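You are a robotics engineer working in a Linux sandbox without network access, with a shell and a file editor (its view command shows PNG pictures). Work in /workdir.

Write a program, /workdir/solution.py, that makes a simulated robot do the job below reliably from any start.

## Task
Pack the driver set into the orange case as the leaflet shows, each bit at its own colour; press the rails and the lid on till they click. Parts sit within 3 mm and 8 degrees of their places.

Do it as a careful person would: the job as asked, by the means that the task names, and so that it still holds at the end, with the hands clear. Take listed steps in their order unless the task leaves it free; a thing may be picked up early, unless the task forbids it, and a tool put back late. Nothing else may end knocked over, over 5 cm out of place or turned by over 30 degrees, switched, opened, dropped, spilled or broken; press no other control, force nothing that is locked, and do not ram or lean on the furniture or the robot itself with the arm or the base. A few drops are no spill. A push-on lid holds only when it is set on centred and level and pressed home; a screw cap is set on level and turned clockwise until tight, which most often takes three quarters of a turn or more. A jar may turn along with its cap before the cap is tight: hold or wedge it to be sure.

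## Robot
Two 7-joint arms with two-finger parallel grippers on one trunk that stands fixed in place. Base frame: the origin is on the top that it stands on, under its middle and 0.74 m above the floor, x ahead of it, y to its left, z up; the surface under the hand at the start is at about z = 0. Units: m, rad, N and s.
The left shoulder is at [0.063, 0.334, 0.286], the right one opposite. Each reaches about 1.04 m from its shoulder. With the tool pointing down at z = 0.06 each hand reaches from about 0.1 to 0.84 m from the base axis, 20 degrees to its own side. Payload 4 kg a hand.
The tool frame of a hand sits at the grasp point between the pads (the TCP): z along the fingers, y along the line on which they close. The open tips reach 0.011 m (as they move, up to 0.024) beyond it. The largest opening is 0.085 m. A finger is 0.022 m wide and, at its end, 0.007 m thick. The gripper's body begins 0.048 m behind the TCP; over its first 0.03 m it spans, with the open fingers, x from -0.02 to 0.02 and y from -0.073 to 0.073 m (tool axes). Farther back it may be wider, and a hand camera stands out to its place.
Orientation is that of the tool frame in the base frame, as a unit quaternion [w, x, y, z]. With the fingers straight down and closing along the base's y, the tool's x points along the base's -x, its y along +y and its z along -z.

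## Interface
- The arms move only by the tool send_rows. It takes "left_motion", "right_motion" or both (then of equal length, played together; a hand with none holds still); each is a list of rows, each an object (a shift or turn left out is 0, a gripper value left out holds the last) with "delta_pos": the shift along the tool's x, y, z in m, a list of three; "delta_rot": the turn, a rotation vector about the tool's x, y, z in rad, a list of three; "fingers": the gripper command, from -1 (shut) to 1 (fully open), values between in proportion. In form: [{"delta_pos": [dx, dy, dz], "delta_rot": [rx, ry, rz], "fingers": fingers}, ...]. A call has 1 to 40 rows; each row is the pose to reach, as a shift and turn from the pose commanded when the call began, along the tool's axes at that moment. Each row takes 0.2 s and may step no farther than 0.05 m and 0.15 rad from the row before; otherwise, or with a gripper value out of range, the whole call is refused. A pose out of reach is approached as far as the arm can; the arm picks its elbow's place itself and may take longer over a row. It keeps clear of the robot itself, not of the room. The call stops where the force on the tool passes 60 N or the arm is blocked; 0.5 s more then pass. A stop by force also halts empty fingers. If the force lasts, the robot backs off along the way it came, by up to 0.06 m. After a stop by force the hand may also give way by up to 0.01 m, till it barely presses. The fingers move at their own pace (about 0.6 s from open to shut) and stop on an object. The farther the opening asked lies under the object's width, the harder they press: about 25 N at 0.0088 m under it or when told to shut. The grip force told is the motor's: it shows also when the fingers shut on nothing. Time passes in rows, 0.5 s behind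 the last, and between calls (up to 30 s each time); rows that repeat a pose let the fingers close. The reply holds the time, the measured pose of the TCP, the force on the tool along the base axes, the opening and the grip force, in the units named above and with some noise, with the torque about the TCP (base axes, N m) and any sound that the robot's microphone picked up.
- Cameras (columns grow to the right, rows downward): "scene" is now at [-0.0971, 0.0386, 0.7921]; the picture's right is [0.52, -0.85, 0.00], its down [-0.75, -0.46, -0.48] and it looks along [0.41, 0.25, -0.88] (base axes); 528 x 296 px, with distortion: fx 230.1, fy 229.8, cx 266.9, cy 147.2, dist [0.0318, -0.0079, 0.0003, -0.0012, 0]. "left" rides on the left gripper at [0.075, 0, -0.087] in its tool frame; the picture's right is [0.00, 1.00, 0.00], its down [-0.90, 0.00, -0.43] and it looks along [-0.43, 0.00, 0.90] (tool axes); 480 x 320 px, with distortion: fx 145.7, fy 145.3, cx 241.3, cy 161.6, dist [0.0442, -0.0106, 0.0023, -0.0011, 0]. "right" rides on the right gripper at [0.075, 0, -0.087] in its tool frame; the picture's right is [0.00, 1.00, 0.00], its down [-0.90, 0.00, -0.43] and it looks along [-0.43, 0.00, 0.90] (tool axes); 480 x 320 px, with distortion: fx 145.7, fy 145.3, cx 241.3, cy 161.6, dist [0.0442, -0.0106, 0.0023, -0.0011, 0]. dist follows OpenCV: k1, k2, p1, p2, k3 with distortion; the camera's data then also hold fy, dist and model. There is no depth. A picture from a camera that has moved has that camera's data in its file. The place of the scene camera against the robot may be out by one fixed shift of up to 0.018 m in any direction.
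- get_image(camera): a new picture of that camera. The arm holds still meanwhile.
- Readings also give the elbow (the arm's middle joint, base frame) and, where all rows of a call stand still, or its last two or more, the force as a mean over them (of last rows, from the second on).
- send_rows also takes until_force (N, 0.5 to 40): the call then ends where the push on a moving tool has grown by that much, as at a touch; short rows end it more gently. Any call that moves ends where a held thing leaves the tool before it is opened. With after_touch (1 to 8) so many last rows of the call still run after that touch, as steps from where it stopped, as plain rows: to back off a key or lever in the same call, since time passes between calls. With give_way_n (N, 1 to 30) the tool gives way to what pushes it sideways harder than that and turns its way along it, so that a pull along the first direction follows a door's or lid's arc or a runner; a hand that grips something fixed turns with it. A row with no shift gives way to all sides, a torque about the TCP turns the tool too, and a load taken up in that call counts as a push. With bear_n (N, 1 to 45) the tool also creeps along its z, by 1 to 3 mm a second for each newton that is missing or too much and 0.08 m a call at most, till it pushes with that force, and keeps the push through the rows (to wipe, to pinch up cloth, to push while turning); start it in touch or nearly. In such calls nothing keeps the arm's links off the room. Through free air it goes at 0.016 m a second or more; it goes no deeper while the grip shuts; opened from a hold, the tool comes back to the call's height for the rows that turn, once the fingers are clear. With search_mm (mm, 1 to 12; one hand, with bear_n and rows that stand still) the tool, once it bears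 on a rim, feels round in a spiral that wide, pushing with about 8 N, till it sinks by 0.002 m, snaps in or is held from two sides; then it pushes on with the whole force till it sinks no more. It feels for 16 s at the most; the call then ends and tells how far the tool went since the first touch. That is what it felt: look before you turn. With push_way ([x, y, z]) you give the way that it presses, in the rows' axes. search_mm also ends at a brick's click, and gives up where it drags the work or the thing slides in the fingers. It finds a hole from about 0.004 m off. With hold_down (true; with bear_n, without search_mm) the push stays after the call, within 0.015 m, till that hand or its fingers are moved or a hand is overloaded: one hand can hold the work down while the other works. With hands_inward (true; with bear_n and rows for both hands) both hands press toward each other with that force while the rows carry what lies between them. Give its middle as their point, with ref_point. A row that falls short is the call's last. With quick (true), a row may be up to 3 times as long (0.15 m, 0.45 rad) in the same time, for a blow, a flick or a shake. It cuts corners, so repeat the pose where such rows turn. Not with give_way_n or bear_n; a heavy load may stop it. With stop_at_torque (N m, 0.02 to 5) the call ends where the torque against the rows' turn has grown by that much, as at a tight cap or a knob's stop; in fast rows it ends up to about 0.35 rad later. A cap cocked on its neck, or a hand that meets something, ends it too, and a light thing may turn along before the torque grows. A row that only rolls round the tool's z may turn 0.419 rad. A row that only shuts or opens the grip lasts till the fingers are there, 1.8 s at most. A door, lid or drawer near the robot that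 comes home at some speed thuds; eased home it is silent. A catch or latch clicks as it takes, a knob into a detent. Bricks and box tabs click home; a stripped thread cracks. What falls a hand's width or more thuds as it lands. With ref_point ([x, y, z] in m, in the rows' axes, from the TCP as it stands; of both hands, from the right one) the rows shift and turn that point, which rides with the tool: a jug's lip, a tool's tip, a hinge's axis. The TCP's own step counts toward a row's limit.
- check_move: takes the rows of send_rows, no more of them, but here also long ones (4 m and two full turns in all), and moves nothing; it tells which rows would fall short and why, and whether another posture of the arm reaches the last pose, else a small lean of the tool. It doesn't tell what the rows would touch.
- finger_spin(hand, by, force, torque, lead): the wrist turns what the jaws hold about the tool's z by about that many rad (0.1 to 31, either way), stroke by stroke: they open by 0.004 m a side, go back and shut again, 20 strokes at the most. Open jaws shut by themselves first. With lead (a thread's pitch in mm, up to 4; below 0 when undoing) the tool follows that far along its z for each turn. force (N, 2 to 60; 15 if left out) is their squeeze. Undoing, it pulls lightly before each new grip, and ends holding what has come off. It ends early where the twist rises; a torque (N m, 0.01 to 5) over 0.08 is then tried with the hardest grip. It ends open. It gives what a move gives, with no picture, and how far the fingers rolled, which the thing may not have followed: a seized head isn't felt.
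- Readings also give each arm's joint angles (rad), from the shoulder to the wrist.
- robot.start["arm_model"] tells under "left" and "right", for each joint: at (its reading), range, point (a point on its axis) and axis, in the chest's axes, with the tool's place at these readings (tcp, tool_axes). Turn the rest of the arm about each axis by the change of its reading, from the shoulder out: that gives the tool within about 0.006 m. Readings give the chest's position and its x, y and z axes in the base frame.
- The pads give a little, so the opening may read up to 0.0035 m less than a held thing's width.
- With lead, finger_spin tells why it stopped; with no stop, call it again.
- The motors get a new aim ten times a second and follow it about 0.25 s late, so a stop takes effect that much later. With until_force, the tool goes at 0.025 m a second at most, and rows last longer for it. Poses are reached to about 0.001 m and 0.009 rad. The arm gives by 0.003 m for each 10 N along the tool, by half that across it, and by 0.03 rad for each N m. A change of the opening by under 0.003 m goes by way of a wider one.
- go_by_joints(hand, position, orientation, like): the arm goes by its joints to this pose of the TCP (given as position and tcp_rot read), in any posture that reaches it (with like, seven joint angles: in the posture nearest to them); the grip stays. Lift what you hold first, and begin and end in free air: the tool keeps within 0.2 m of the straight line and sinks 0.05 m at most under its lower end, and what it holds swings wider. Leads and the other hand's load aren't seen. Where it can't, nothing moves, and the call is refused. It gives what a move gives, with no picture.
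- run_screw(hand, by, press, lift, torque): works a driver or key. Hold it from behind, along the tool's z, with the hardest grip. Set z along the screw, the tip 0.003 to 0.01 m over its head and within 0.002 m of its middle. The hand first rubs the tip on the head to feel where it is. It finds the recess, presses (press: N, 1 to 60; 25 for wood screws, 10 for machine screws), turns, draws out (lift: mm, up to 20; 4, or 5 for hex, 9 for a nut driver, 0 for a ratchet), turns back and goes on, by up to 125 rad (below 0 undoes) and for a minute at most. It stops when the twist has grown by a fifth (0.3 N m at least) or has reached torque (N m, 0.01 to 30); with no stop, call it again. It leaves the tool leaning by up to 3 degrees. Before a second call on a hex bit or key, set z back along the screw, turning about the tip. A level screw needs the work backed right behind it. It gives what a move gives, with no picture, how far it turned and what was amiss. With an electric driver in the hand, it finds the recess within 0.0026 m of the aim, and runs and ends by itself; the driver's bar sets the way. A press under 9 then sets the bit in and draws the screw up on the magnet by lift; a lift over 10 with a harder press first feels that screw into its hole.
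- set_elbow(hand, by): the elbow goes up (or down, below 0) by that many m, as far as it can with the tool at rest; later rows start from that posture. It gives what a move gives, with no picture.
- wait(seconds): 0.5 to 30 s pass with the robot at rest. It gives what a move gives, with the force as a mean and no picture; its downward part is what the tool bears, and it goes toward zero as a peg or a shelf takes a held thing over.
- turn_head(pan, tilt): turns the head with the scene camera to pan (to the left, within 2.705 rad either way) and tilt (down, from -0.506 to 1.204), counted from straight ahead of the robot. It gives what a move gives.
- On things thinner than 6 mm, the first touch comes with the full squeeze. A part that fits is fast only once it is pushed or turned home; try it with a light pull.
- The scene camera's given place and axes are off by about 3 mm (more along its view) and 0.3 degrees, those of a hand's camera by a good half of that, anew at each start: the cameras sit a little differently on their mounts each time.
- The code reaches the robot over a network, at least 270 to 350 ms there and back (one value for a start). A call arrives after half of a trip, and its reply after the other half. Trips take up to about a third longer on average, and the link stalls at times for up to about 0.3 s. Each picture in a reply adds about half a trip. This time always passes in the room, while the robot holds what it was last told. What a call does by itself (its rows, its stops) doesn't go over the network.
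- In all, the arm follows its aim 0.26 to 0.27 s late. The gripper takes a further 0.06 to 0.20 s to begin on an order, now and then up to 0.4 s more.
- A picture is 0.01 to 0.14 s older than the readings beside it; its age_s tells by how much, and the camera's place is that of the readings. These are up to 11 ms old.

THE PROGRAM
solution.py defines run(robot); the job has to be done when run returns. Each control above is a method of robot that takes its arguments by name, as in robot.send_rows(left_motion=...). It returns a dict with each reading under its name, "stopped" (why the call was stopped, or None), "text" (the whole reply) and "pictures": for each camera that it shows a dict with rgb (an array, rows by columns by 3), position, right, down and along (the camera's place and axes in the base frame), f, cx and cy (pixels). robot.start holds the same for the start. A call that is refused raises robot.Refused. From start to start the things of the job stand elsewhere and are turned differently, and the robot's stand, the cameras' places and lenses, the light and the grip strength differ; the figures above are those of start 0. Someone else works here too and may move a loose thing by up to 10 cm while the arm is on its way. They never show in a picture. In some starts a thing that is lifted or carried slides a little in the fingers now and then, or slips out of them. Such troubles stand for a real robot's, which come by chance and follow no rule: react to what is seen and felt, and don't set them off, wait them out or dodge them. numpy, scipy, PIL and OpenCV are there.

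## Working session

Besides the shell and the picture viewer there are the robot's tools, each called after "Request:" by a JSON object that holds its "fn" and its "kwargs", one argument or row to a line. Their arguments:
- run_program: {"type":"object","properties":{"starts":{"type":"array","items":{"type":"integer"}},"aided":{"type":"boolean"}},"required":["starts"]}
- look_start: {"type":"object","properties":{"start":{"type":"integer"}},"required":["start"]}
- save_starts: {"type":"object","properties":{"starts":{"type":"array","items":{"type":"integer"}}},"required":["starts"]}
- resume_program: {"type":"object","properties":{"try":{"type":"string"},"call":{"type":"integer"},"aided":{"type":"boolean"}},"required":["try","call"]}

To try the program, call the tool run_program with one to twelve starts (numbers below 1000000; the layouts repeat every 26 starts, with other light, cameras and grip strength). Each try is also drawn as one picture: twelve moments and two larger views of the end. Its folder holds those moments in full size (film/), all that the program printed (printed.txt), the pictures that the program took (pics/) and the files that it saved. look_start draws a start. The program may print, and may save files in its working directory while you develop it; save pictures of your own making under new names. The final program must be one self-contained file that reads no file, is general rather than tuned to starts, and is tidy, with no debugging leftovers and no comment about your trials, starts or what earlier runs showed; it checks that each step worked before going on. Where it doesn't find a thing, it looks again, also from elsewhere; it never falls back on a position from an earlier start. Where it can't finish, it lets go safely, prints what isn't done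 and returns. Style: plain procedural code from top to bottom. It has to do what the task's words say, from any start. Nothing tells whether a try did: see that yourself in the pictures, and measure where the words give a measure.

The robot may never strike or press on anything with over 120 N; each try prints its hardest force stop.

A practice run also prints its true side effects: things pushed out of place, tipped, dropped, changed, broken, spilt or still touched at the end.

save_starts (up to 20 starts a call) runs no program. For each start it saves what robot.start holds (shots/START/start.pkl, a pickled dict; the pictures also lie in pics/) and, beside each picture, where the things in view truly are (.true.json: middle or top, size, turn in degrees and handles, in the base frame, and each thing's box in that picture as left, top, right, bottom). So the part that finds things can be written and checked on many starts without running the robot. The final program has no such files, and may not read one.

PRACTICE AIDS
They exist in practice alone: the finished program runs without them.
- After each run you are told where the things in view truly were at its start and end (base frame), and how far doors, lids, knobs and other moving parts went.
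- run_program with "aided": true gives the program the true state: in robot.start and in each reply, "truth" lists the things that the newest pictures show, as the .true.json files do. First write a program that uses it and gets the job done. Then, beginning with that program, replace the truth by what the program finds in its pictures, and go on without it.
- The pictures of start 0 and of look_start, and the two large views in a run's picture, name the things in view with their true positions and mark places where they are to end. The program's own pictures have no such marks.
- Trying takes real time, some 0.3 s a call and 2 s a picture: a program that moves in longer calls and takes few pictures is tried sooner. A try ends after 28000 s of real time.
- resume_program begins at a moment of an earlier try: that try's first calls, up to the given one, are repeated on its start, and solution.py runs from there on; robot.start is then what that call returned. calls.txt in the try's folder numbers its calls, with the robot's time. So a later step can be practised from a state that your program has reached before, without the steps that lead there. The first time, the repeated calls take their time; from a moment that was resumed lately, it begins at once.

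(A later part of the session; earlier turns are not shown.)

```bash
cd /workdir && cat src/s4_find.py
```

```text
# ---------------------------------------------------------------- finding things

# The ways a part may rest, as turns from upright. A tipped rail stands on its square end;
# a long part leans when the fingers have to come at it from one side.
RESTS = {"upright": (0, 0, 0), "tipped": (0, -np.pi / 2, 0), "inverted": (0, np.pi, 0),
         "on its left": (-np.pi / 2, 0, 0), "on its right": (np.pi / 2, 0, 0),
         "leaning left": (-0.4, 0, 0), "leaning right": (0.4, 0, 0)}
# The match that a close look must reach for a thing to count as seen.
LEAST_MATCH = {"case": 0.5, "lid": 0.33, "ratchet": 0.55, "driver": 0.5, "extension": 0.55, **dict.fromkeys(RAILS, 0.4),
               **dict.fromkeys(SOCKETS, 0.5), **dict.fromkeys(BIT_COLOURS, 0.25)}


def is_round(name):
    return name in SOCKETS or name in BIT_COLOURS or name == "extension"


@functools.cache
def rest_frame(name, rest):
    """The shift and the axes that take the upright shape to this way of resting."""
    axes = Rotation.from_rotvec(RESTS[rest]).as_matrix()
    corners = corners_of(SHAPES[name]) @ axes.T
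    middle = (corners.min(0) + corners.max(0)) / 2
    return -np.r_[middle[:2], corners[:, 2].min()] * (rest != "upright"), axes


def shape_of(name, rest=None):
    shift, axes = rest_frame(name, rest or known["rests"][name])
    return [(colour, *[c @ axes.T + shift for c in corners]) for colour, *corners in SHAPES[name]]


def place_of(name, case):
    """The pose of a part that is packed into a case at that pose."""
    holder, x, y, z, _ = PLACES[name]
    base = case if holder == "case" else place_of(holder, case)
    return np.r_[to_world(base, np.array([x, y, z]) / 1000), base[3]]


def case_with(parts):
    return SHAPES["case"] + [(colour, corners + place_of(name, np.zeros(4))[:3])
                             for name in parts for colour, corners in SHAPES[name]]


def remember(name, pose, rest="upright"):
    known["poses"][name], known["rests"][name] = pose, rest
    known["clutter"] = [box for box in known["clutter"] if distances(stacked([box]), pose[None, :3] + 0.005 * UP) > 0]
    if name == "case":
        for part in known["packed"]:
            remember(part, place_of(part, pose))


def survey(low, high):
    """Views from above that cover the bench between two corners."""
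    xs, ys = (np.linspace(a, b, 1 + round((b - a) / 0.19)) for a, b in zip(low, high))
    points = np.array([(x, y, 0) for row, y in enumerate(ys) for x in xs[::1 if row % 2 else -1]])
    views = [look_at(point, 0.28) for point in points[distances(stacked(known["fixed"]), points) > 0]]
    return [view for view in views if view]


def close_look(name, pose):
    return look_at(pose[:3] + 0.07 * UP, 0.21) if name in ("lid", "case") else look_at(pose[:3] + 0.025 * UP, 0.165)


def steepest(views, point, count):
    """The views that show a point most nearly from above."""
    showing = [view for view in views if project(view, point)[1]]
    return sorted(showing, key=lambda view: np.hypot(*(view["eye"] - point)[:2]) / view["eye"][2])[:count]


def open_plane(low, high, level, *but):
    """A raster over the bench, and which of its cells no known thing stands on."""
    plane = raster(low, high, level, 0.002)
    coarse = plane[::3, ::3] * (1, 1, 0) + 0.01 * UP
    boxes = stacked(known["fixed"] + thing_boxes(*but))
    room = np.array([distances(boxes, row) for row in coarse])
    return plane, np.kron(room, np.ones((3, 3)))[:plane.shape[0], :plane.shape[1]] > 0.002


def guesses(name, views, low, high, count):
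    """The open places where the views show something most like the upright thing, as (score, pose), best first."""
    if not views:
        return []
    solids = case_with(known["packed"]) if name == "case" else SHAPES[name]
    marks, ground = (solids[1:3], solids[0][0]) if name == "lid" else (solids, WOOD)
    plane, free = open_plane(low, high, corners_of(marks)[:, 2].mean(), name, *known["packed"])
    yaws = [0] if is_round(name) else np.linspace(0, np.pi if name == "lid" else 2 * np.pi, 48, endpoint=False)
    scores, turns = likeness_map(views, marks, plane, yaws, ground)
    scores = scores * free
    found = []
    while len(found) < count and scores.max() > 0.15:
        cell = np.unravel_index(scores.argmax(), scores.shape)
        near, pose = steepest(views, plane[cell], 3), np.r_[plane[cell][:2], 0, turns[cell]]
        if near:
            pose, score = fit(near, solids, pose, reaches=(3, 1, 1))
            found.append((score, pose))
        scores[np.linalg.norm(plane - plane[cell], axis=-1) < 0.022] = 0
    return sorted(found, key=lambda guess: -guess[0])


def oddities(views, low, high, levels, count):
    """Poses of the open places where something small stands out most, best first."""
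    plane, free = open_plane(low, high, 0)
    scores = oddity_map(views, plane, levels) * cv2.erode(np.uint8(free), np.ones((5, 5)))
    found = []
    while len(found) < count and scores.max() > 0.6:
        spot = plane[np.unravel_index(scores.argmax(), scores.shape)]
        found.append(np.r_[spot, 0])
        scores[np.linalg.norm(plane - spot, axis=-1) < 0.025] = 0
    return found


def shaft_contrast(view, pose):
    """How clearly a shaft shows in front of the driver's handle."""
    strip = to_world(pose, raster((0.026, -0.008), (0.058, 0.0085), 0.011, 0.001))
    return abs(np.median(np.diff(features(sample(view, strip)[0]), axis=0), axis=1)).sum()


def measure(name, view, pose, rest="upright"):
    """The thing's pose in a close view, and by how much its match there exceeds the least one asked."""
    solids = case_with(known["packed"]) if name == "case" else shape_of(name, rest)
    pose, score = fit([view], solids, pose, (0, 1) if is_round(name) and rest == "upright" else (0, 1, 3))
    if name == "driver":
        reverse = np.r_[to_world(pose, (-0.042, 0, 0)), pose[3] + np.pi]
        if shaft_contrast(view, reverse) > shaft_contrast(view, pose):
            pose, score = fit([view], solids, reverse)
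    return pose, score - LEAST_MATCH[name]


def inspect(name):
    """Look closely at a thing where it was last seen; tells whether it is still there."""
    view = close_look(name, known["poses"][name])
    if view is None:
        return False
    pose, margin = measure(name, view, known["poses"][name], known["rests"][name])
    if margin > 0:
        remember(name, pose, known["rests"][name])
    return margin > 0


def find_upright(names, views, low, high):
    """Find one thing, or several sockets, by close looks at the places that the views make likeliest."""
    ranked = sorted((guess for name in names for guess in guesses(name, views, low, high, 4 + len(names))),
                    key=lambda guess: -guess[0])
    spots = [pose for score, pose in ranked if score > 0.5 * LEAST_MATCH[names[0]]]
    if is_round(names[0]):
        odd = oddities(views, low, high, (0.008, 0.028, 0.05), 10)
        spots = spots + odd if names[0] in SOCKETS else odd + spots
    table, visited = [], []
    for spot in spots:
        if len(table) < len(names) and all(np.hypot(*(spot - other)[:2]) > 0.015 for other in visited):
            visited.append(spot)
            view = close_look(names[0], spot)
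            row = [measure(name, view, spot) for name in names if view]
            if any(margin > 0 for _, margin in row):
                table.append(row)
    if table:
        for row, column in zip(*linear_sum_assignment([[-margin for _, margin in row] for row in table])):
            remember(names[column], table[row][column][0])


def find_block(views, colours):
    """Find the row of collars of these colours, and with it the block; each collar is told by its colour."""
    plane, free = open_plane(*BENCH, 0.03, "block", *colours)
    picture = mosaic(views, plane)[0]
    around = cv2.medianBlur(np.uint8(np.clip(picture, 0, 255)), 15)
    tints = (features(cv2.GaussianBlur(picture, (0, 0), 1.2)) - features(around)) * (0.5, 1, 1) * free[..., None]
    wanted = features([BIT_COLOURS[colour] for colour in colours]) * (0.5, 1, 1)
    wanted /= np.linalg.norm(wanted, axis=1, keepdims=True)
    fits = np.float32(tints @ wanted.T / np.sqrt((tints ** 2).sum(-1, keepdims=True) + 0.1 ** 2))
    padded = np.pad(np.maximum(fits, 0) ** 4, ((50, 50), (50, 50), (0, 0)))
    holes = np.c_[(np.arange(8) - 3.5) * 0.026, np.zeros(8), np.full(8, 0.008)]
    best = (0,)
    for yaw in np.arange(0, np.pi, 0.025):
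        shifts = np.int32(np.round(holes @ about_z(yaw).T / 0.002)) + 50
        layers = [padded[row:row + len(fits), column:column + fits.shape[1]] for column, row, _ in shifts]
        scores = functools.reduce(np.maximum, layers) @ np.full(len(colours), 1 / len(colours), np.float32)
        cell = np.unravel_index(scores.argmax(), scores.shape)
        if scores[cell] > best[0]:
            best = scores[cell], np.r_[plane[cell][:2], 0, yaw], np.array([layer[cell] for layer in layers])
    if best[0] < 0.4:
        return
    _, block, table = best
    remember("block", block)
    for hole, colour in zip(*linear_sum_assignment(table, maximize=True)):
        remember(colours[colour], np.r_[to_world(block, holes[hole]), block[3]])


def find_clutter(views):
    """Boxes round the larger things on the bench that are no part of the job."""
    plane, free = open_plane(*BENCH, 0)
    plane, free = plane[::2, ::2], cv2.erode(np.uint8(free), np.ones((11, 11)))[::2, ::2]
    heights = np.zeros(free.shape)
    for level in np.arange(0.01, 0.16, 0.01):
        votes, count = 0, 0.01
        for view in views:
            colours, shown = sample(view, plane + level * UP)
            light, red, yellow = np.moveaxis(features(colours), -1, 0)
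            shown &= np.linalg.norm((view["eye"] - plane)[..., :2], axis=-1) < 0.5
            shaded_wood = (light < -0.1) & (0.08 * yellow < red) & (red < 0.4 * yellow)
            odd = ((light < -0.35) | (np.hypot(red, yellow) > 0.17)) & ~shaded_wood
            votes, count = votes + (shown & odd), count + shown
        heights[(votes / count > 0.7) & (count > 2) & (heights > level - 0.025)] = level
    solid = cv2.morphologyEx(np.uint8(heights > 0) * free, cv2.MORPH_OPEN, np.ones((4, 4)))
    number, labels = cv2.connectedComponents(solid)
    boxes = []
    for cells in (labels == label for label in range(1, number)):
        if cells.sum() > 70:
            boxes.append(box_around(np.zeros(4), np.r_[plane[cells], plane[cells] + heights[cells, None] * UP]))
    return boxes


def calibrate(hand, surveyed):
    """Find how the hand's camera sits on its mount, from views of the case from all sides."""
    case = known["poses"]["case"]
    views = [remount(view, known["mounts"][hand]) for view in steepest(surveyed, case[:3], 3) if view["camera"] == hand]
    for quarter, distance in enumerate((0.17, 0.26, 0.17, 0.26)):
        aside = to_world(case, (0.06 * (quarter % 2), 0, 0.02))
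        views.append(look_at(aside, distance, hand, case[3] + quarter * np.pi / 2, slant=0.15))
    views = [view for view in views if view and view["camera"] == hand]
    if len(views) < 3:
        return False
    mount, case = fit_mount(views, SHAPES["case"], case)
    if min(match_edges(remount(view, mount), SHAPES["case"], case, 1)["alike"].mean() for view in views) < 0.4:
        return False
    known["mounts"][hand] = known["mounts"][hand] + mount
    remember("case", case)
    return True


def map_room(views, leaflets):
    known["fixed"] = robot_boxes() + room_boxes(leaflets, find_wall(views, max([0.45] + [x for x, *_ in leaflets]) + 0.17))


def explore():
    """Map the room, calibrate the hands' cameras and find the things; tells whether the work can begin."""
    robot, views = known["robot"], []
    for hand in SHOULDERS:
        glide(hand, np.r_[reading(hand, "position")[:2], 0.38], opening=0.03, step=0.04)
    for hand in SHOULDERS:
        park(hand)
    for pan in (-0.3, 0.3):
        note(robot.turn_head(pan=pan, tilt=1.0))
        views.append(snap("scene"))
    leaflets = find_leaflets(views)
    map_room(views, leaflets)
    for _ in range(3):
        known["clutter"] = [box_around(np.zeros(4), np.c_[BENCH, (0, TALLEST)])]
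        views = survey(*SURVEYED)
        for name in ("case", "lid"):
            for _, pose in guesses(name, views, *BENCH, 4)[:1]:
                remember(name, pose)
        known["clutter"] = find_clutter(views)
        if "case" in known["poses"] and calibrate("left", views) and calibrate("right", views):
            break
    else:
        return False
    known["fixed"] = robot_boxes()
    views = [remount({**view, "range": clear_range(view, 0.03)}, known["mounts"][view["camera"]]) for view in views]
    map_room(views, [refine_leaflet(views, pose) for pose in leaflets])
    views = [{**view, "range": clear_range(view, 0.03)} for view in views]
    for name in ("lid", *RAILS, "ratchet", "driver"):
        for _, pose in guesses(name, views, *BENCH, 4)[:1]:
            remember(name, pose)
    find_block(views, list(BIT_COLOURS))
    known["clutter"] = find_clutter(views)
    find_upright(list(SOCKETS), views, *BENCH)
    find_upright(["extension"], views, *BENCH)
    known["clutter"] = find_clutter(views)
    return True


def locate(name):
    """Make sure where a thing is: where it was last seen, else round there, else anywhere on the bench."""
    if name in known["poses"] and inspect(name):
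        return True
    last = known["poses"].pop(name, None)
    areas = [SURVEYED] if last is None else [np.clip(last[:2] + [[-0.09], [0.09]], *SURVEYED), SURVEYED]
    for low, high in areas:
        views = survey(low, high)
        low, high = np.clip([low - 0.2, high + 0.2], *BENCH)
        if views and name in BIT_COLOURS:
            find_block(views, [colour for colour in BIT_COLOURS if colour not in known["packed"]])
            if name in known["poses"] and not inspect(name):
                del known["poses"][name]
        elif views:
            find_upright([name], views, low, high)
        if name in known["poses"]:
            return True
    return False
```

```bash
cd /workdir && cat src/s5_plan.py src/s6_job.py
```

```text
# ---------------------------------------------------------------- planning a grip

# part: (its width in the fingers, height of the fingertips over its foot, places along it to hold it, best first)
GRIPS = {"long rail": (0.02, 0.0115, (0, -0.02, 0.02, -0.036, 0.036)), "short rail": (0.02, 0.0115, (0, -0.016, 0.016)),
         "ratchet": (0.0135, 0.006, (0, 0.02, -0.02, 0.04)), "driver": (0.025, 0.007, (-0.012, -0.03, 0.005, -0.045)),
         "extension": (0.013, 0.013, (0,)), "lid": (0.016, 0.074, (0,)),
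         **{name: (outer / 1000, 0.012, (0,)) for name, (_, outer) in SOCKETS.items()},
         **dict.fromkeys(BIT_COLOURS, (0.012, 0.014, (0,)))}
PITCHES = (0, 0.15, -0.15, 0.3, -0.3, 0.45, -0.45, 0.6, -0.6, 0.78, -0.78, 0.96, -0.96)
OPEN_TO_PICK, OPEN_TO_LEAVE = 0.012, 0.006  # how much wider than the part


def compose(outer, inner):
    """Frames are (position, axes)."""
    return outer[0] + outer[1] @ inner[0], outer[1] @ inner[1]


def invert(frame):
    return -frame[0] @ frame[1], frame[1].T


def part_frame(name, pose, rest):
    return compose((pose[:3], about_z(pose[3])), rest_frame(name, rest))


def grip_frame(name, rest, along, yaw, pitch):
    """The tool in the part's own frame: as deep over the part as the fingertips' lowest corner allows."""
    resting, axes = rest_frame(name, rest), tool_axes(yaw, pitch)
    spot = (resting[0] + resting[1] @ (along, 0, GRIPS[name][1] + 0.008)) * (1, 0, 1)
    corner, middle = np.array([0.011 * np.sign(pitch), 0, TCP_TO_TIP]), np.array([0, 0, TCP_TO_TIP - 0.008])
    share = min(1, min(0.008, spot[2] - 0.0015) / (axes[2] @ (middle - corner)))
    return compose(invert(resting), (spot - axes @ (corner + share * (middle - corner)), axes))


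def load_balls(name, grip):
    """Points that fill a held part, as balls in the tool frame."""
    corners = corners_of(SHAPES[name])
    lines = [np.linspace(low, high, 2 + int((high - low) / 0.03)) for low, high in zip(corners.min(0), corners.max(0))]
    points = (np.array(list(itertools.product(*lines))) - grip[0]) @ grip[1]
    return np.c_[points, np.zeros(len(points))]


def turns_of(pose, count):
    return [pose + (0, 0, 0, 2 * np.pi * step / count) for step in range(count)]


def station(name, hand, grip, pose, rest, spare, beside, boxes):
    """How the hand holds a part at that pose, clear of what is beside it, and hovers above it; None if it cannot."""
    position, axes = compose(part_frame(name, pose, rest), grip)
    joints = joints_for(hand, position, axes) if axes[2, 2] < -0.5 else None
    if joints is None:
        return None
    balls = hand_balls(GRIPS[name][0] + spare)
    room, loaded, hovers = clearance(beside, position, axes, balls), np.vstack([balls, load_balls(name, grip)]), []
    for lift in (0.04, 0.06, 0.08, 0.1):
        hover = position + lift * UP
        if room < 0 or joints_for(hand, hover, axes) is None or clearance(beside, hover, axes, balls) < 0:
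            break
        hovers.append((min(clearance(boxes, hover, axes, loaded), 0.024) - 0.05 * lift, lift))
    if not hovers or max(hovers)[0] < 0:
        return None
    failures = sum(hand == arm and np.linalg.norm(position - point) < 0.03 and np.trace(axes.T @ frame) > 2.8
                   for arm, point, frame in known["failures"])
    cost = 2 * np.arccos(min(-axes[2, 2], 1)) + 60 * max(0.015 - min(room, max(hovers)[0]), 0) + failures
    return {"pose": pose, "rest": rest, "position": position, "axes": axes, "joints": joints,
            "hover": position + max(hovers)[1] * UP, "cost": cost}


def plan_move(name, goals, goal_rest, alongs, beside_goal):
    """The cheapest hand and grip that take a part to one of the goals, as (hand, grip, source, target), or None."""
    pose, rest, boxes = known["poses"][name], known["rests"][name], obstacles(name)
    starts = [(at, rest) for at in turns_of(pose, 24 if is_round(name) and rest != "tipped" else 1)]
    if len(alongs) > 1 and rest == "upright":
        starts += [(pose, "leaning left"), (pose, "leaning right")]
    beside = obstacles(name, "block", "case") if pose[2] > 0 else boxes
    best, least = None, np.inf
    for pitch, along, hand, yaw in itertools.product(PITCHES, alongs, SHOULDERS, (0, np.pi)):
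        off_centre = 25 * abs(along - alongs[0])
        if off_centre + 2 * abs(pitch) >= least:
            continue
        grip = grip_frame(name, rest, along, yaw, pitch)
        sources = [station(name, hand, grip, *start, OPEN_TO_PICK, beside, boxes) for start in starts]
        targets = [station(name, hand, grip, at, goal_rest, OPEN_TO_LEAVE, beside_goal, boxes) for at in goals if any(sources)]
        for source, target in itertools.product(filter(None, sources), filter(None, targets)):
            cost = off_centre + source["cost"] + target["cost"] + effort(hand, source["joints"])
            cost += 0.05 * abs(source["joints"] - target["joints"]).max()
            if cost < least:
                best, least = (hand, grip, source, target), cost
    return best


def plan_packing(name):
    """A plan that takes a part straight to its place, or None."""
    goals = turns_of(place_of(name, known["poses"]["case"]), 2 if is_round(name) or name == "lid" else 1)
    plan = plan_move(name, goals, "upright", GRIPS[name][2][:1], obstacles(name, "case", *known["packed"]))
    return plan if plan and plan[3]["axes"][2, 2] < -np.cos(0.35) else None


def plan_staging(name):
    """A plan that sets a part down in a free place, a quarter turn nearer to upright if it has fallen over."""
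    spots = raster((0.24, -0.3), (0.52, 0.5), 0.01, 0.02).reshape(-1, 3)
    size = np.linalg.norm(corners_of(SHAPES[name])[:, :2], axis=1).max()
    room = np.minimum(distances(obstacles(name), spots) - size, 0.06)
    merit = room - 0.03 * np.linalg.norm(spots - (0.35, 0, 0), axis=1)
    goals = []
    while len(goals) < 48 and merit.max() > -0.02:
        spot = spots[merit.argmax()]
        goals += turns_of(np.r_[spot[:2], 0, 0], 12)
        merit[np.linalg.norm(spots - spot, axis=1) < 0.1] = -1
    rest = "upright" if known["rests"][name] in ("upright", "tipped") else "tipped"
    return plan_move(name, goals, rest, GRIPS[name][2], obstacles(name))


# ---------------------------------------------------------------- handling a part

SEATED = 0.0025  # a part that gets this near to the floor of its pocket is in


def holds(hand):
    """Whether the part is still in the fingers; if not, it is to be sought below the hand."""
    name = known["held"]
    if name and reading(hand, "gripper_width") < 0.004:
        print(f"The {name} has slipped out of the fingers.")
        remember(name, np.r_[reading(hand, "position")[:2], 0, 0])
        known.update(held=None, load=np.zeros((0, 4)))
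        known["fallen"].add(name)
    return known["held"] is not None


def let_go(hand, stop, opening):
    glide(hand, opening=opening)
    known.update(held=None, load=np.zeros((0, 4)))
    glide(hand, np.r_[known["aims"][hand][0][:2], stop["hover"][2]], step=0.01)


def give_up_on(hand, stop):
    known["failures"].append((hand, stop["position"], stop["axes"]))


def sort_out_socket(name, width):
    """The socket in the fingers has another one's width, so the two were mixed up."""
    for other in SOCKETS:
        if abs(width - GRIPS[other][0]) < 0.001 and other not in known["packed"]:
            there = known["poses"].get(other), known["rests"].get(other)
            remember(other, known["poses"].pop(name), known["rests"][name])
            if there[0] is not None:
                remember(name, *there)


def pick(name, hand, grip, source):
    """Take a part up; gives the tool's frame in the part as it came about, or None."""
    width, pose, rest = GRIPS[name][0], known["poses"][name], known["rests"][name]
    if not travel(hand, source["hover"], source["axes"]):
        return give_up_on(hand, source)
    glide(hand, opening=width + OPEN_TO_PICK)
    seen, margin = measure(name, snap(hand), pose, rest)
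    if margin < -0.4 * LEAST_MATCH[name] or np.linalg.norm((seen - pose)[:2]) > 0.005:
        return give_up_on(hand, source)
    glide(hand, source["position"], step=0.005, until_force=4)
    if np.linalg.norm(reading(hand, "position") - source["position"]) > 0.003:
        glide(hand, source["hover"])
        return give_up_on(hand, source)
    glide(hand, opening=0)
    felt = reading(hand, "gripper_width")
    if abs(felt - width) > (0.001 if name in SOCKETS else 0.0035):
        let_go(hand, source, width + OPEN_TO_PICK)
        if name in SOCKETS:
            sort_out_socket(name, felt)
        return None
    miss = (reading(hand, "position") - source["position"]) @ source["axes"]
    grip = compose(grip, (miss * (1, 0, 1), np.eye(3)))
    known.update(held=name, load=load_balls(name, grip))
    glide(hand, source["hover"], step=0.01)
    return grip


def lower(hand, position, axes=None):
    """Go down until something is touched, at most to just under the position; gives the height reached."""
    glide(hand, position - 0.003 * UP, axes, step=0.002, until_force=3)
    return reading(hand, "position")[2]


def feel_into_pocket(name, hand, seat, axes):
    """Lower the held part into its pocket, trying all round if it meets the rim.

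    A part that has slid down in the fingers also stops early; a touch on the rim beside the pocket tells which it is.
    """
    depth, floor = PLACES[name][4] / 1000, seat[2]
    level = lower(hand, seat)
    inward = -np.sign(PLACES[name][2] or 1) * about_z(known["poses"]["case"][3])[:, 1]
    beside = max(0.005, 0.3 * GRIPS[name][0]) * inward
    around = [about_z(turn * np.pi / 3 + 300 * radius) @ (radius, 0, 0) for radius in (0.0015, 0.003) for turn in range(6)]
    for shift in [beside, np.zeros(3), *around]:
        if level < floor + SEATED or not holds(hand):
            break
        clear = (level if shift is beside else floor) + depth + 0.004
        glide(hand, np.r_[known["aims"][hand][0][:2], clear], step=0.005)
        glide(hand, np.r_[(seat + shift)[:2], clear + 0.002])
        level = lower(hand, seat + shift)
        if shift is beside:
            floor = max(floor, level - depth)
    return holds(hand) and level < floor + SEATED


def press_home(name, hand):
    """Press harder and harder until every catch that should hold by now has clicked."""
    wanted = sum(part in RAILS or part == "lid" for part in known["packed"] + [name])
    for force in (22, 30, 38, 45) if name == "lid" else (7, 11, 16):
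        if known["clicks"] < wanted:
            glide(hand, hold=6, bear_n=force, push_way=list(-known["aims"][hand][1][2]))
    return known["clicks"] >= wanted


def track_case(view):
    """Follow the small shifts of the case; tells whether it is still about where it was."""
    pose, margin = measure("case", view, known["poses"]["case"])
    if margin > -0.15:
        remember("case", pose)
    return margin > -0.15


def insert(name, hand, grip, target):
    """Put the held part, which hovers over its place, into the case; tells whether it is in."""
    turn = target["pose"][3] - known["poses"]["case"][3]
    if not track_case(snap(hand)):
        return False
    seat, axes = compose(part_frame(name, place_of(name, known["poses"]["case"]) + (0, 0, 0, turn), "upright"), grip)
    glide(hand, np.r_[seat[:2], target["hover"][2] - 0.005], axes)
    done = feel_into_pocket(name, hand, seat, axes)
    if done and (name in RAILS or name in BIT_COLOURS or name == "lid"):
        done = press_home(name, hand) or name in BIT_COLOURS
    if done:
        let_go(hand, target, GRIPS[name][0] + OPEN_TO_LEAVE)
        known["packed"].append(name)
        remember("case", known["poses"]["case"])
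    else:
        glide(hand, np.r_[seat[:2], target["hover"][2]], step=0.01)
    return done


def set_down(name, hand, grip, stop):
    """Stand the held part, which hovers over a free place, on what is under it."""
    lower(hand, *compose(part_frame(name, stop["pose"], stop["rest"]), grip))
    if holds(hand):
        remember(name, stop["pose"], stop["rest"])
    let_go(hand, stop, GRIPS[name][0] + OPEN_TO_PICK)


def carry(hand, stop):
    arrived = holds(hand) and travel(hand, stop["hover"], stop["axes"])
    return holds(hand) and arrived


def try_packing(name):
    """One try at a part: into its place if it can be held for that, else to a spot where it can."""
    direct = plan_packing(name)
    plan = direct or plan_staging(name)
    if not plan:
        return False
    hand, grip, source, target = plan
    grip = pick(name, hand, grip, source)
    if grip and carry(hand, target):
        (insert if direct else set_down)(name, hand, grip, target)
    if holds(hand):
        give_up_on(hand, target)
        if carry(hand, source):
            set_down(name, hand, grip, source)
        locate("case")
    if reading(hand, "gripper_width") < 0.004:
        glide(hand, opening=0.03)
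    return not holds(hand)


def pack(name):
    for _ in range(8):
        if not locate(name) or not try_packing(name):
            break
        if name in known["packed"]:
            track_case(snap(known["hand"]))
            return True
    return False


def run(robot):
    known.update(robot=robot, readings=dict(robot.start), hand="left", held=None, load=np.zeros((0, 4)),
                 fixed=robot_boxes(), clutter=[], poses={}, rests={}, packed=[], fallen=set(), failures=[], clicks=0,
                 mounts={hand: np.zeros(6) for hand in SHOULDERS}, biases={hand: [] for hand in SHOULDERS})
    known["aims"] = {hand: tool_pose(hand) for hand in SHOULDERS}
    if explore():
        for name in PLACES:
            if name == "lid":
                inspect("case")
            if not known["held"]:
                pack(name)
    for hand in SHOULDERS:
        park(hand)
    left = [name for name in PLACES if name not in known["packed"]]
    print("Not done: " + ", ".join(left) + "." if left else "The set is packed and the lid is on.")
```

```bash
cd /workdir && cat harness.py dev.py ed.py sm.sh seg.py t22.py; ls; ls runs* | tail -30
```

```text
# ======== dev harness
import pickle as _pk, time as _tm, traceback as _tb, sys as _sys, copy as _cp
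_LOG=[]; _T={}; _TAG=['']; _STATES={}
_NM={'orange driver case':'case','eight millimetre socket':'socket 8','ten millimetre socket':'socket 10','twelve millimetre socket':'socket 12','fourteen millimetre socket':'socket 14','seventeen millimetre socket':'socket 17','extension bar':'extension','teal bit driver':'driver','long bit rail':'long rail','short bit rail':'short rail','clear case lid':'lid','long beech block':'block'}
def _nm(n): return _NM.get(n,n.replace(' collar bit',''))
def _tp(t): return np.array([*t['centre'][:2],t['foot_top_z'][0],np.radians(t['yaw'])])
def _stack(): return '>'.join(f.name for f in _tb.extract_stack()[:-2] if f.name[0] not in '_<' and f.filename==_stack.__code__.co_filename and f.name not in('run','pack','try_packing','route','swing','snap','close_look'))
def _state(): return _cp.deepcopy({k:v for k,v in known.items() if k not in('robot','readings','biases')}|{'readings':{k:v for k,v in known['readings'].items() if k not in('pictures','truth','text')}})
class _Spy:
    def __init__(s,r):
        s.r=r; s.start=r.start; s.Refused=r.Refused; s.n=0; s.aided='truth' in r.start; s.last=None
        for t in r.start.get('truth',[]): _T[_nm(t['name'])]=t
    def __getattr__(s,k):
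        def _call(**kw):
            if s.aided and k=='get_image' and kw['camera']!='scene' and s.last!=kw['camera']:
                if s.last is None: s.r.turn_head(pan=0,tilt=-0.5); s.r.get_image(camera='scene'); s.r.turn_head(pan=0.4,tilt=1.0); s.n+=3
                s.r.get_image(camera='left' if kw['camera']=='right' else 'right'); s.n+=1; s.last=kw['camera']
            try: r=getattr(s.r,k)(**kw)
            except s.Refused as e:
                print('#',_stack(),'REFUSED',k,str(e)[:200],np.round(kw.get('position',0),3)); raise
            s.n+=1
            if k=='get_image':
                s.truth={_nm(t['name']):t for t in r.pop('truth',[])}; _T.update(s.truth); s.pic=dict(r['pictures'][kw['camera']])
            elif k!='check_move':
                r.pop('truth',None); h=kw.get('hand') or ('left' if 'left_motion' in kw else 'right')
                ex=[l.replace('the force on the tool changed by as much as was asked','touch').split('; the commanded')[0][:140] for l in r['text'].split('\n') if l and not l.startswith(('clock','left_','right_','chest','head','left joints','right joints'))]
                print('#',s.n,_stack(),h[0],r['clock'],r[h+'_position'],r[h+'_ft_force'],r[h+'_gripper_width'],' | '.join(ex))
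            return r
        return _call
def _wrap(name,after):
    f=globals()[name]
    def _g(*a,**k):
        r=f(*a,**k); after(r,*a,**k); return r
    globals()[name]=_g
def _snap(v,camera):
    s=known['robot']; p=s.pic; p.update({k:v[k] for k in('eye','axes')},tag=_TAG[0],stack=_stack(),hand=camera,truth=s.truth,call=s.n,state=_state()); _LOG.append(p); v['truth']=s.truth; v['no']=len(_LOG)-1
    print('#',s.n,_stack(),'pic',len(_LOG)-1)
def _measure(r,name,view,pose,rest='upright'):
    t=view['truth'].get(name); e=''
    if t: d=r[0]-_tp(t); e='err %.1f %.1f %.1f %.1f tilt %d'%(*(1000*d[:3]),np.degrees(wrap(d[3]))*(not is_round(name)),t['tilt'])
    print('M',_stack(),'|',name,'|',rest,'pic',view['no'],'score %.2f shift %.1f'%(r[1]+LEAST_MATCH[name],1000*np.hypot(*(r[0]-pose)[:2])),e)
def _plan(r,name):
    print('PLAN',name,r and (r[0],'pitch',[round(float(np.arcsin(-s['axes'][2,0])),2) for s in r[2:]],'cost',[round(float(s['cost']),2) for s in r[2:]],'lift',[round(float((s['hover']-s['position'])[2]),2) for s in r[2:]],r[2]['pose'],r[3]['pose'],r[2]['rest'],r[3]['rest']))
def _result(name):
    t=_T.get(name); c=_T.get('case')
    if not(t and c): return ''
    d=to_local(place_of(name,_tp(c)),_tp(t)[:3])*1000
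    return '%.1f %.1f %.1f yaw %d tilt %d'%(*d,(not is_round(name))*((t['yaw']-c['yaw']+90)%360-90),t['tilt'])
def _pack(r,name): print('PACK',name,'|',r,_result(name),'clicks',known['clicks'],'t',known['readings']['clock'],'call',known['robot'].n)
_wrap('snap',_snap); _wrap('measure',_measure); _wrap('plan_packing',_plan); _wrap('plan_staging',_plan); _wrap('pack',_pack)
_wrap('calibrate',lambda r,h,v: print('CAL',h,r,known['mounts'][h]*1000))
_wrap('explore',lambda r: print('EXPLORED',r,'missing',set(SHAPES)-set(known['poses']),'off',{n:round(1000*float(np.hypot(*(p-_tp(_T[n]))[:2]))) for n,p in known['poses'].items() if n in _T and np.hypot(*(p-_tp(_T[n]))[:2])>0.004},'clutter',[np.r_[b[0][:2],2*b[2]].round(2).tolist() for b in known['clutter']]))
_run=run
def run(robot):
    np.set_printoptions(precision=4,suppress=True,linewidth=200); t=_tm.time(); c=_tm.process_time()
    try: _run(_Spy(robot))
    except Exception: _tb.print_exc(file=_sys.stdout)
    finally:
        _pk.dump(_LOG,open('out.pkl','wb')); print('FINAL',{n:_result(n) for n in PLACES}); print('real',round(_tm.time()-t),'cpu',round(_tm.process_time()-c)); print(' '*3000)
import sys,glob,pickle,time,re
import cam
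from cam import save,mont
for f in sorted(glob.glob('/workdir/src/s*.py')): exec(compile(open(f).read(),f,'exec'))
np.set_printoptions(precision=2,suppress=True,linewidth=200)
NM={'orange driver case':'case','eight millimetre socket':'socket 8','ten millimetre socket':'socket 10','twelve millimetre socket':'socket 12','fourteen millimetre socket':'socket 14','seventeen millimetre socket':'socket 17','extension bar':'extension','teal bit driver':'driver','long bit rail':'long rail','short bit rail':'short rail','clear case lid':'lid','long beech block':'block'}
def nm(n): return NM.get(n,n.replace(' collar bit',''))
def tp(t): return np.array([*t['centre'][:2],t['foot_top_z'][0],np.radians(t['yaw'])])
def vlog(run):
    out=[]
    for p in cam.log(run):
        v=make_view(p,p['hand']); t=p['tag'].split(':'); v['tag']=t[0]; v['name']=nm(t[-1]); v['truth']={nm(k):t for k,t in p['truth'].items()}; v['st']=p['st']; out.append(v)
    return out
def u8(a): return np.clip(a,0,255).astype(np.uint8)
def pair(v,solids,pose,hx,hy,level,cell,ground=WOOD):
    pl=raster((-hx,-hy),(hx,hy),level,cell); a=u8(sample(v,to_world(pose,pl))[0]); b=u8(paint(solids,to_local(pose,v['eye']),pl,ground))
    e=cv2.Canny(b,30,60)>0; c=a.copy(); c[e]=c[e]//2+np.uint8([0,127,127]); return c[::-1]
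def Lazy(v): return v
def at(v):
    "restore state at view v and give it its range"
    import copy; known.clear(); known.update(copy.deepcopy(v['state']))
    if 'range' not in v: v['range']=clear_range(v,0 if known['held'] else reading(v['camera'],'gripper_width'))
    return v
def plog(run):
    out=[]; L=pickle.load(open(f'runs/{run}/out.pkl','rb'))
    if run<'013':
        pos={int(m[1]):np.array(eval(m[2])) for m in re.finditer(r'# (\d+) \S+ [lr] \S+ (\[.*?\])',open(f'runs/{run}/printed.txt').read())}
        for h in('left','right'):
            b=np.median([pos[p['call']-1]-0.0302*p['down']-0.1108*p['along']-p['position'] for p in L if p['hand']==h and p['tag'] in('cal','survey')],0)
            for p in L:
                if p['hand']==h: p['position']=p['position']+b
    for p in L:
        v=make_view(p,p['hand']); t=p['tag'].split(':'); v['tag']=t[0]; v['name']=t[-1]
        for k in ('truth','stack','call','poses','eye','axes','state'):
            if k in p: v[k]=p[k]
        if 'state' in p and p['hand']!='scene': v=Lazy(v)
        out.append(v)
    return out
def setup(run):
    M,T=pickle.load(open('tmp/cal.pkl','rb'))[run]; V=[remount(v,M[v['camera']]) for v in plog(run)]
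    sc=[v for v in V if v['tag']=='scene']; L=find_leaflets(sc); w=find_wall(sc,max(l[0] for l in L)+0.17)
    known.clear(); known.update(poses={},fixed=robot_boxes()+room_boxes(L,w),clutter=[],rests={},packed=[],held=None,failures=[],hand='left',fallen=set())
    for v in V:
        if v['camera']!='scene': v['range']=clear_range(v,0.03)
    return V,[v for v in V if v['tag']=='survey'],T,L,w
RUNS=list(pickle.load(open('tmp/cal.pkl','rb')))
def pmap(f,xs):
    import multiprocessing; cv2.setNumThreads(1)
    with multiprocessing.Pool(2) as p: return p.map(f,xs,1)
import glob
def sub(a,b,f=None):
    fs=[f] if f else [f for f in sorted(glob.glob('/workdir/src/s*.py')) if a in open(f).read()]
    assert len(fs)==1,(a,fs); s=open(fs[0]).read(); assert s.count(a)==1,(a,s.count(a)); open(fs[0],'w').write(s.replace(a,b))
def put(text,name=None):
    "replace the function (named, or first defined in text) by text"
    import re
    name=name or re.search(r'def (\w+)\(',text)[1]
    for f in sorted(glob.glob('/workdir/src/s*.py')):
        s=open(f).read(); m=re.search(r'^def %s\(.*\n(?:(?:[ \t].*)?\n)*'%name,s,re.M)
        if m:
            tail=s[m.end():]; t=text.strip('\n')
            open(f,'w').write((s[:m.start()]+(t+'\n\n\n' if t else '')+tail).rstrip('\n')+'\n'); return
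    raise KeyError(name)
#!/bin/bash
# summary of runs: sm.sh 014
for d in /workdir/runs/$1*; do python - $d <<'P'
import sys,re
d=sys.argv[1]; L=open(d+'/printed.txt').read().split('\n'); out=[]; pecks=0; plans=0; notes=[]
for l in L:
    if l.startswith('EXPLORED'): out.append(re.sub(r' clutter.*','',l[9:]).replace('True missing set() ',''))
    elif l.startswith('CAL') and 'False' in l: out.append(l)
    elif l.startswith('PLAN') and 'None' not in l: plans+=1
    elif l.startswith('#'):
        if 'feel_into_pocket>lower' in l: pecks+=1
        if 'REFUSED' in l: notes.append('refused')
        for m in re.findall(r'heard: ([^|]*)',l):
            if m.strip()!='snap': notes.append(m.strip())
        if 'stopped' in l and 'touch' not in l and 'left the tool' not in l: notes.append('STOP@'+l.split()[1])
    elif l.startswith('PACK'):
        n,r=l[5:].split(' | '); f=r.split(); bad=f[0]!='True'
        if f[1]!='clicks' and not(n=='lid' and f[3]=='-10.0'): bad|=max(abs(float(x)) for x in f[1:4])>2.2 or int(f[7])>4 or min(abs(int(f[5])),abs(int(f[5])-180) if n=='lid' else 99)>3
        if bad or pecks>1 or plans>1 or notes: out.append('%s%s%s%s%s'%(n,' !!'+r if bad else '',' pecks%d'%pecks if pecks>1 else '',' plans%d'%plans if plans>1 else '',' '+','.join(notes) if notes else ''))
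        pecks=plans=0; notes=[]
    elif l.startswith(('M ','CAL','PLAN','FINAL','D ')) or not l.strip(): pass
    elif 'slipped' in l: notes.append('SLIP')
    elif l.startswith('  '): pass
    else: out.append(l[:200])
print(d.split('_')[-1],' | '.join(out))
P
done
import sys,re
# seg.py run part [maxlines] [regex]: log of one part
L=open('/workdir/runs/%s/printed.txt'%sys.argv[1]).read().split('\n'); cur=[]
for l in L:
    cur.append(l)
    if l.startswith(('PACK','EXPLORED')):
        if l.startswith('PACK '+sys.argv[2]+' |') or (sys.argv[2]=='explore' and l[0]=='E'):
            if len(sys.argv)>4: cur=[c for c in cur if re.search(sys.argv[4],c)]
            for c in cur[:int(sys.argv[3]) if len(sys.argv)>3 else 999]:
                c=re.sub(r'stopped in row \d+ \(\w+ hand\): ','',c).replace('insert>feel_into_pocket','F').replace('>glide','').replace(', ',' ').replace('locate>','').replace('look_at>travel','L').replace(' | upright','').replace('0.','.')
                print(re.sub(' +',' ',c)[:200].lstrip('# '))
        cur=[]
from dev import *
def side(v,c,z0):
    d=np.array(c[:2])-v['eye'][:2]; d/=np.linalg.norm(d); t=np.array([d[1],-d[0]])
    U,Z=np.meshgrid(np.arange(-0.014,0.014,0.00025),np.arange(0.07,-0.012,-0.00025))
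    im=u8(sample(v,np.stack([c[0]+U*t[0],c[1]+U*t[1],Z+z0],-1))[0]).copy()
    for z in range(0,70,10):
        r=int((0.07-z/1000)/0.00025); cv2.line(im,(0,r),(14,r),(0,255,255),1); cv2.putText(im,str(z),(0,r-2),0,0.35,(255,255,255))
    o=v['eye']-c; cv2.putText(im,'el%d'%np.degrees(np.arcsin(o[2]/np.linalg.norm(o))),(70,12),0,0.4,(255,255,255))
    return im
rows=[[],[],[]]
for s in (0,8,14,10):
    V=plog('015_start%d'%s)
    c=[v for v in V if v['stack']=='pick' and 'socket 17' in v['state']['packed'] and 'extension' not in v['state']['packed'] and 'extension' in v['truth']][:3]
    rows[0]+=[side(v,v['truth']['extension']['centre'],0) for v in c]
    if s in(8,14):
      for n in list(BIT_COLOURS)+['extension','socket 8','socket 12','socket 17']:
        c=[]
        for v in V:
            t=v['truth'].get(n)
            if t and v['camera']!='scene' and t['foot_top_z'][0]<0.009:
                o=v['eye']-t['centre']; d=np.linalg.norm(o); px,sh=project(v,np.array(t['centre']))
                if sh and 25<px[1]<150 and 30<px[0]<450 and (n not in BIT_COLOURS or abs(o[0])>abs(o[1])): c.append((np.hypot(*o[:2])/d/(-o@v['axes'][2]),v))
        v=max(c,key=lambda x:x[0])[1]; t=v['truth'][n]; rows[1+(s==14)].append(side(v,t['centre'],t['foot_top_z'][0]))
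save('tmp/a.png',mont(sum(rows,[]),12))
cam.py
dev.py
ed.py
exp3.py
exp4.py
harness.py
lib0.py
lib1.py
lib2.py
pics
runs
seg.py
shots
sm.sh
solution.py
src
start0
sum9.py
t1.py
t10.py
t11.py
t12.py
t13.py
t14.py
t15.py
t16.py
t17.py
t18.py
t19.py
t2.py
t20.py
t21.py
t22.py
t3.py
t4.py
t5.py
t6.py
t7.py
t8.py
t9.py
tmp
up.py
010_start1
011_start10
011_start9
012_start26
012_start27
012_start28
012_start29
012_start30
012_start33
012_start34
012_start38
012_start40
012_start42
012_start45
012_start50
013_start1
013_start17
014_start1
015_start0
015_start10
015_start14
015_start15
015_start16
015_start17
015_start19
015_start2
015_start28
015_start3
015_start8
015_start9
```

```bash
cd /workdir && export OMP_NUM_THREADS=1 && sed -i 's/^        v=max(c,key/        if not c: continue\n        v=max(c,key/' t22.py && python t22.py && cat cam.py | head -40
```

```text
import numpy as np, cv2
def KD(p):
    return np.array([[p['f'],0,p['cx']],[0,p.get('fy',p['f']),p['cy']],[0,0,1.]]), np.array(p.get('dist',[0]*5),float)
def RC(p): return np.array([p['right'],p['down'],p['along']],float), np.array(p['position'],float)
def rays(p,uv):
    K,D=KD(p); R,C=RC(p)
    n=cv2.undistortPointsIter(np.array(uv,float).reshape(-1,1,2),K,D,None,None,(3,30,1e-8)).reshape(-1,2)
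    return np.c_[n,np.ones(len(n))]@R
def onz(p,uv,z):
    d=rays(p,uv); C=RC(p)[1]
    return C+d*((z-C[2])/d[:,2])[:,None]
def proj(p,X):
    K,D=KD(p); R,C=RC(p)
    q=(np.array(X,float)-C)@R.T
    x=q[...,0]/q[...,2]; y=q[...,1]/q[...,2]; r=x*x+y*y
    k=1+D[0]*r+D[1]*r*r+D[4]*r**3
    xd=x*k+2*D[2]*x*y+D[3]*(r+2*x*x); yd=y*k+D[2]*(r+2*y*y)+2*D[3]*x*y
    uv=np.stack([K[0,0]*xd+K[0,2],K[1,1]*yd+K[1,2]],-1)
    uv[(q[...,2]<=0.005)|(r>4.6)]=-1000
    return uv
def tri(ps,uvs):
    A=np.zeros((3,3));b=np.zeros(3)
    for p,uv in zip(ps,uvs):
        d=rays(p,[uv])[0]; d/=np.linalg.norm(d); M=np.eye(3)-np.outer(d,d); A+=M; b+=M@RC(p)[1]
    return np.linalg.solve(A,b)
import json,glob
def load(fn):
    p=json.load(open(fn.replace('.png','.json'))); p['rgb']=cv2.imread(fn)[:,:,::-1].copy(); p['fn']=fn; return p
def warp(p,X,interp=cv2.INTER_CUBIC):
    uv=proj(p,X).astype(np.float32)
    return cv2.remap(p['rgb'],uv[...,0],uv[...,1],interp)
def save(fn,rgb): cv2.imwrite(fn,np.ascontiguousarray(rgb[:,:,::-1]))
def grid(c,yaw,z,hx,hy,res):
    xs=np.arange(-hx,hx+res/2,res); ys=np.arange(hy,-hy-res/2,-res)
    X,Y=np.meshgrid(xs,ys); cs,sn=np.cos(yaw),np.sin(yaw)
    return np.stack([c[0]+cs*X-sn*Y,c[1]+sn*X+cs*Y,np.full_like(X,z)],-1)
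def ticks(im,hx,hy,res,st=0.01):
    im=im.copy(); ov=im.copy()
    for x in np.arange(-np.floor(hx/st)*st,hx+1e-9,st):
        u=int(round((x+hx)/res)); cv2.line(ov,(u,0),(u,im.shape[0]),(0,255,255),1); cv2.putText(im,'%d'%round(x*1000),(u-8,12),0,0.38,(255,255,255),1);cv2.putText(ov,'%d'%round(x*1000),(u-8,12),0,0.38,(255,255,255),1)
```

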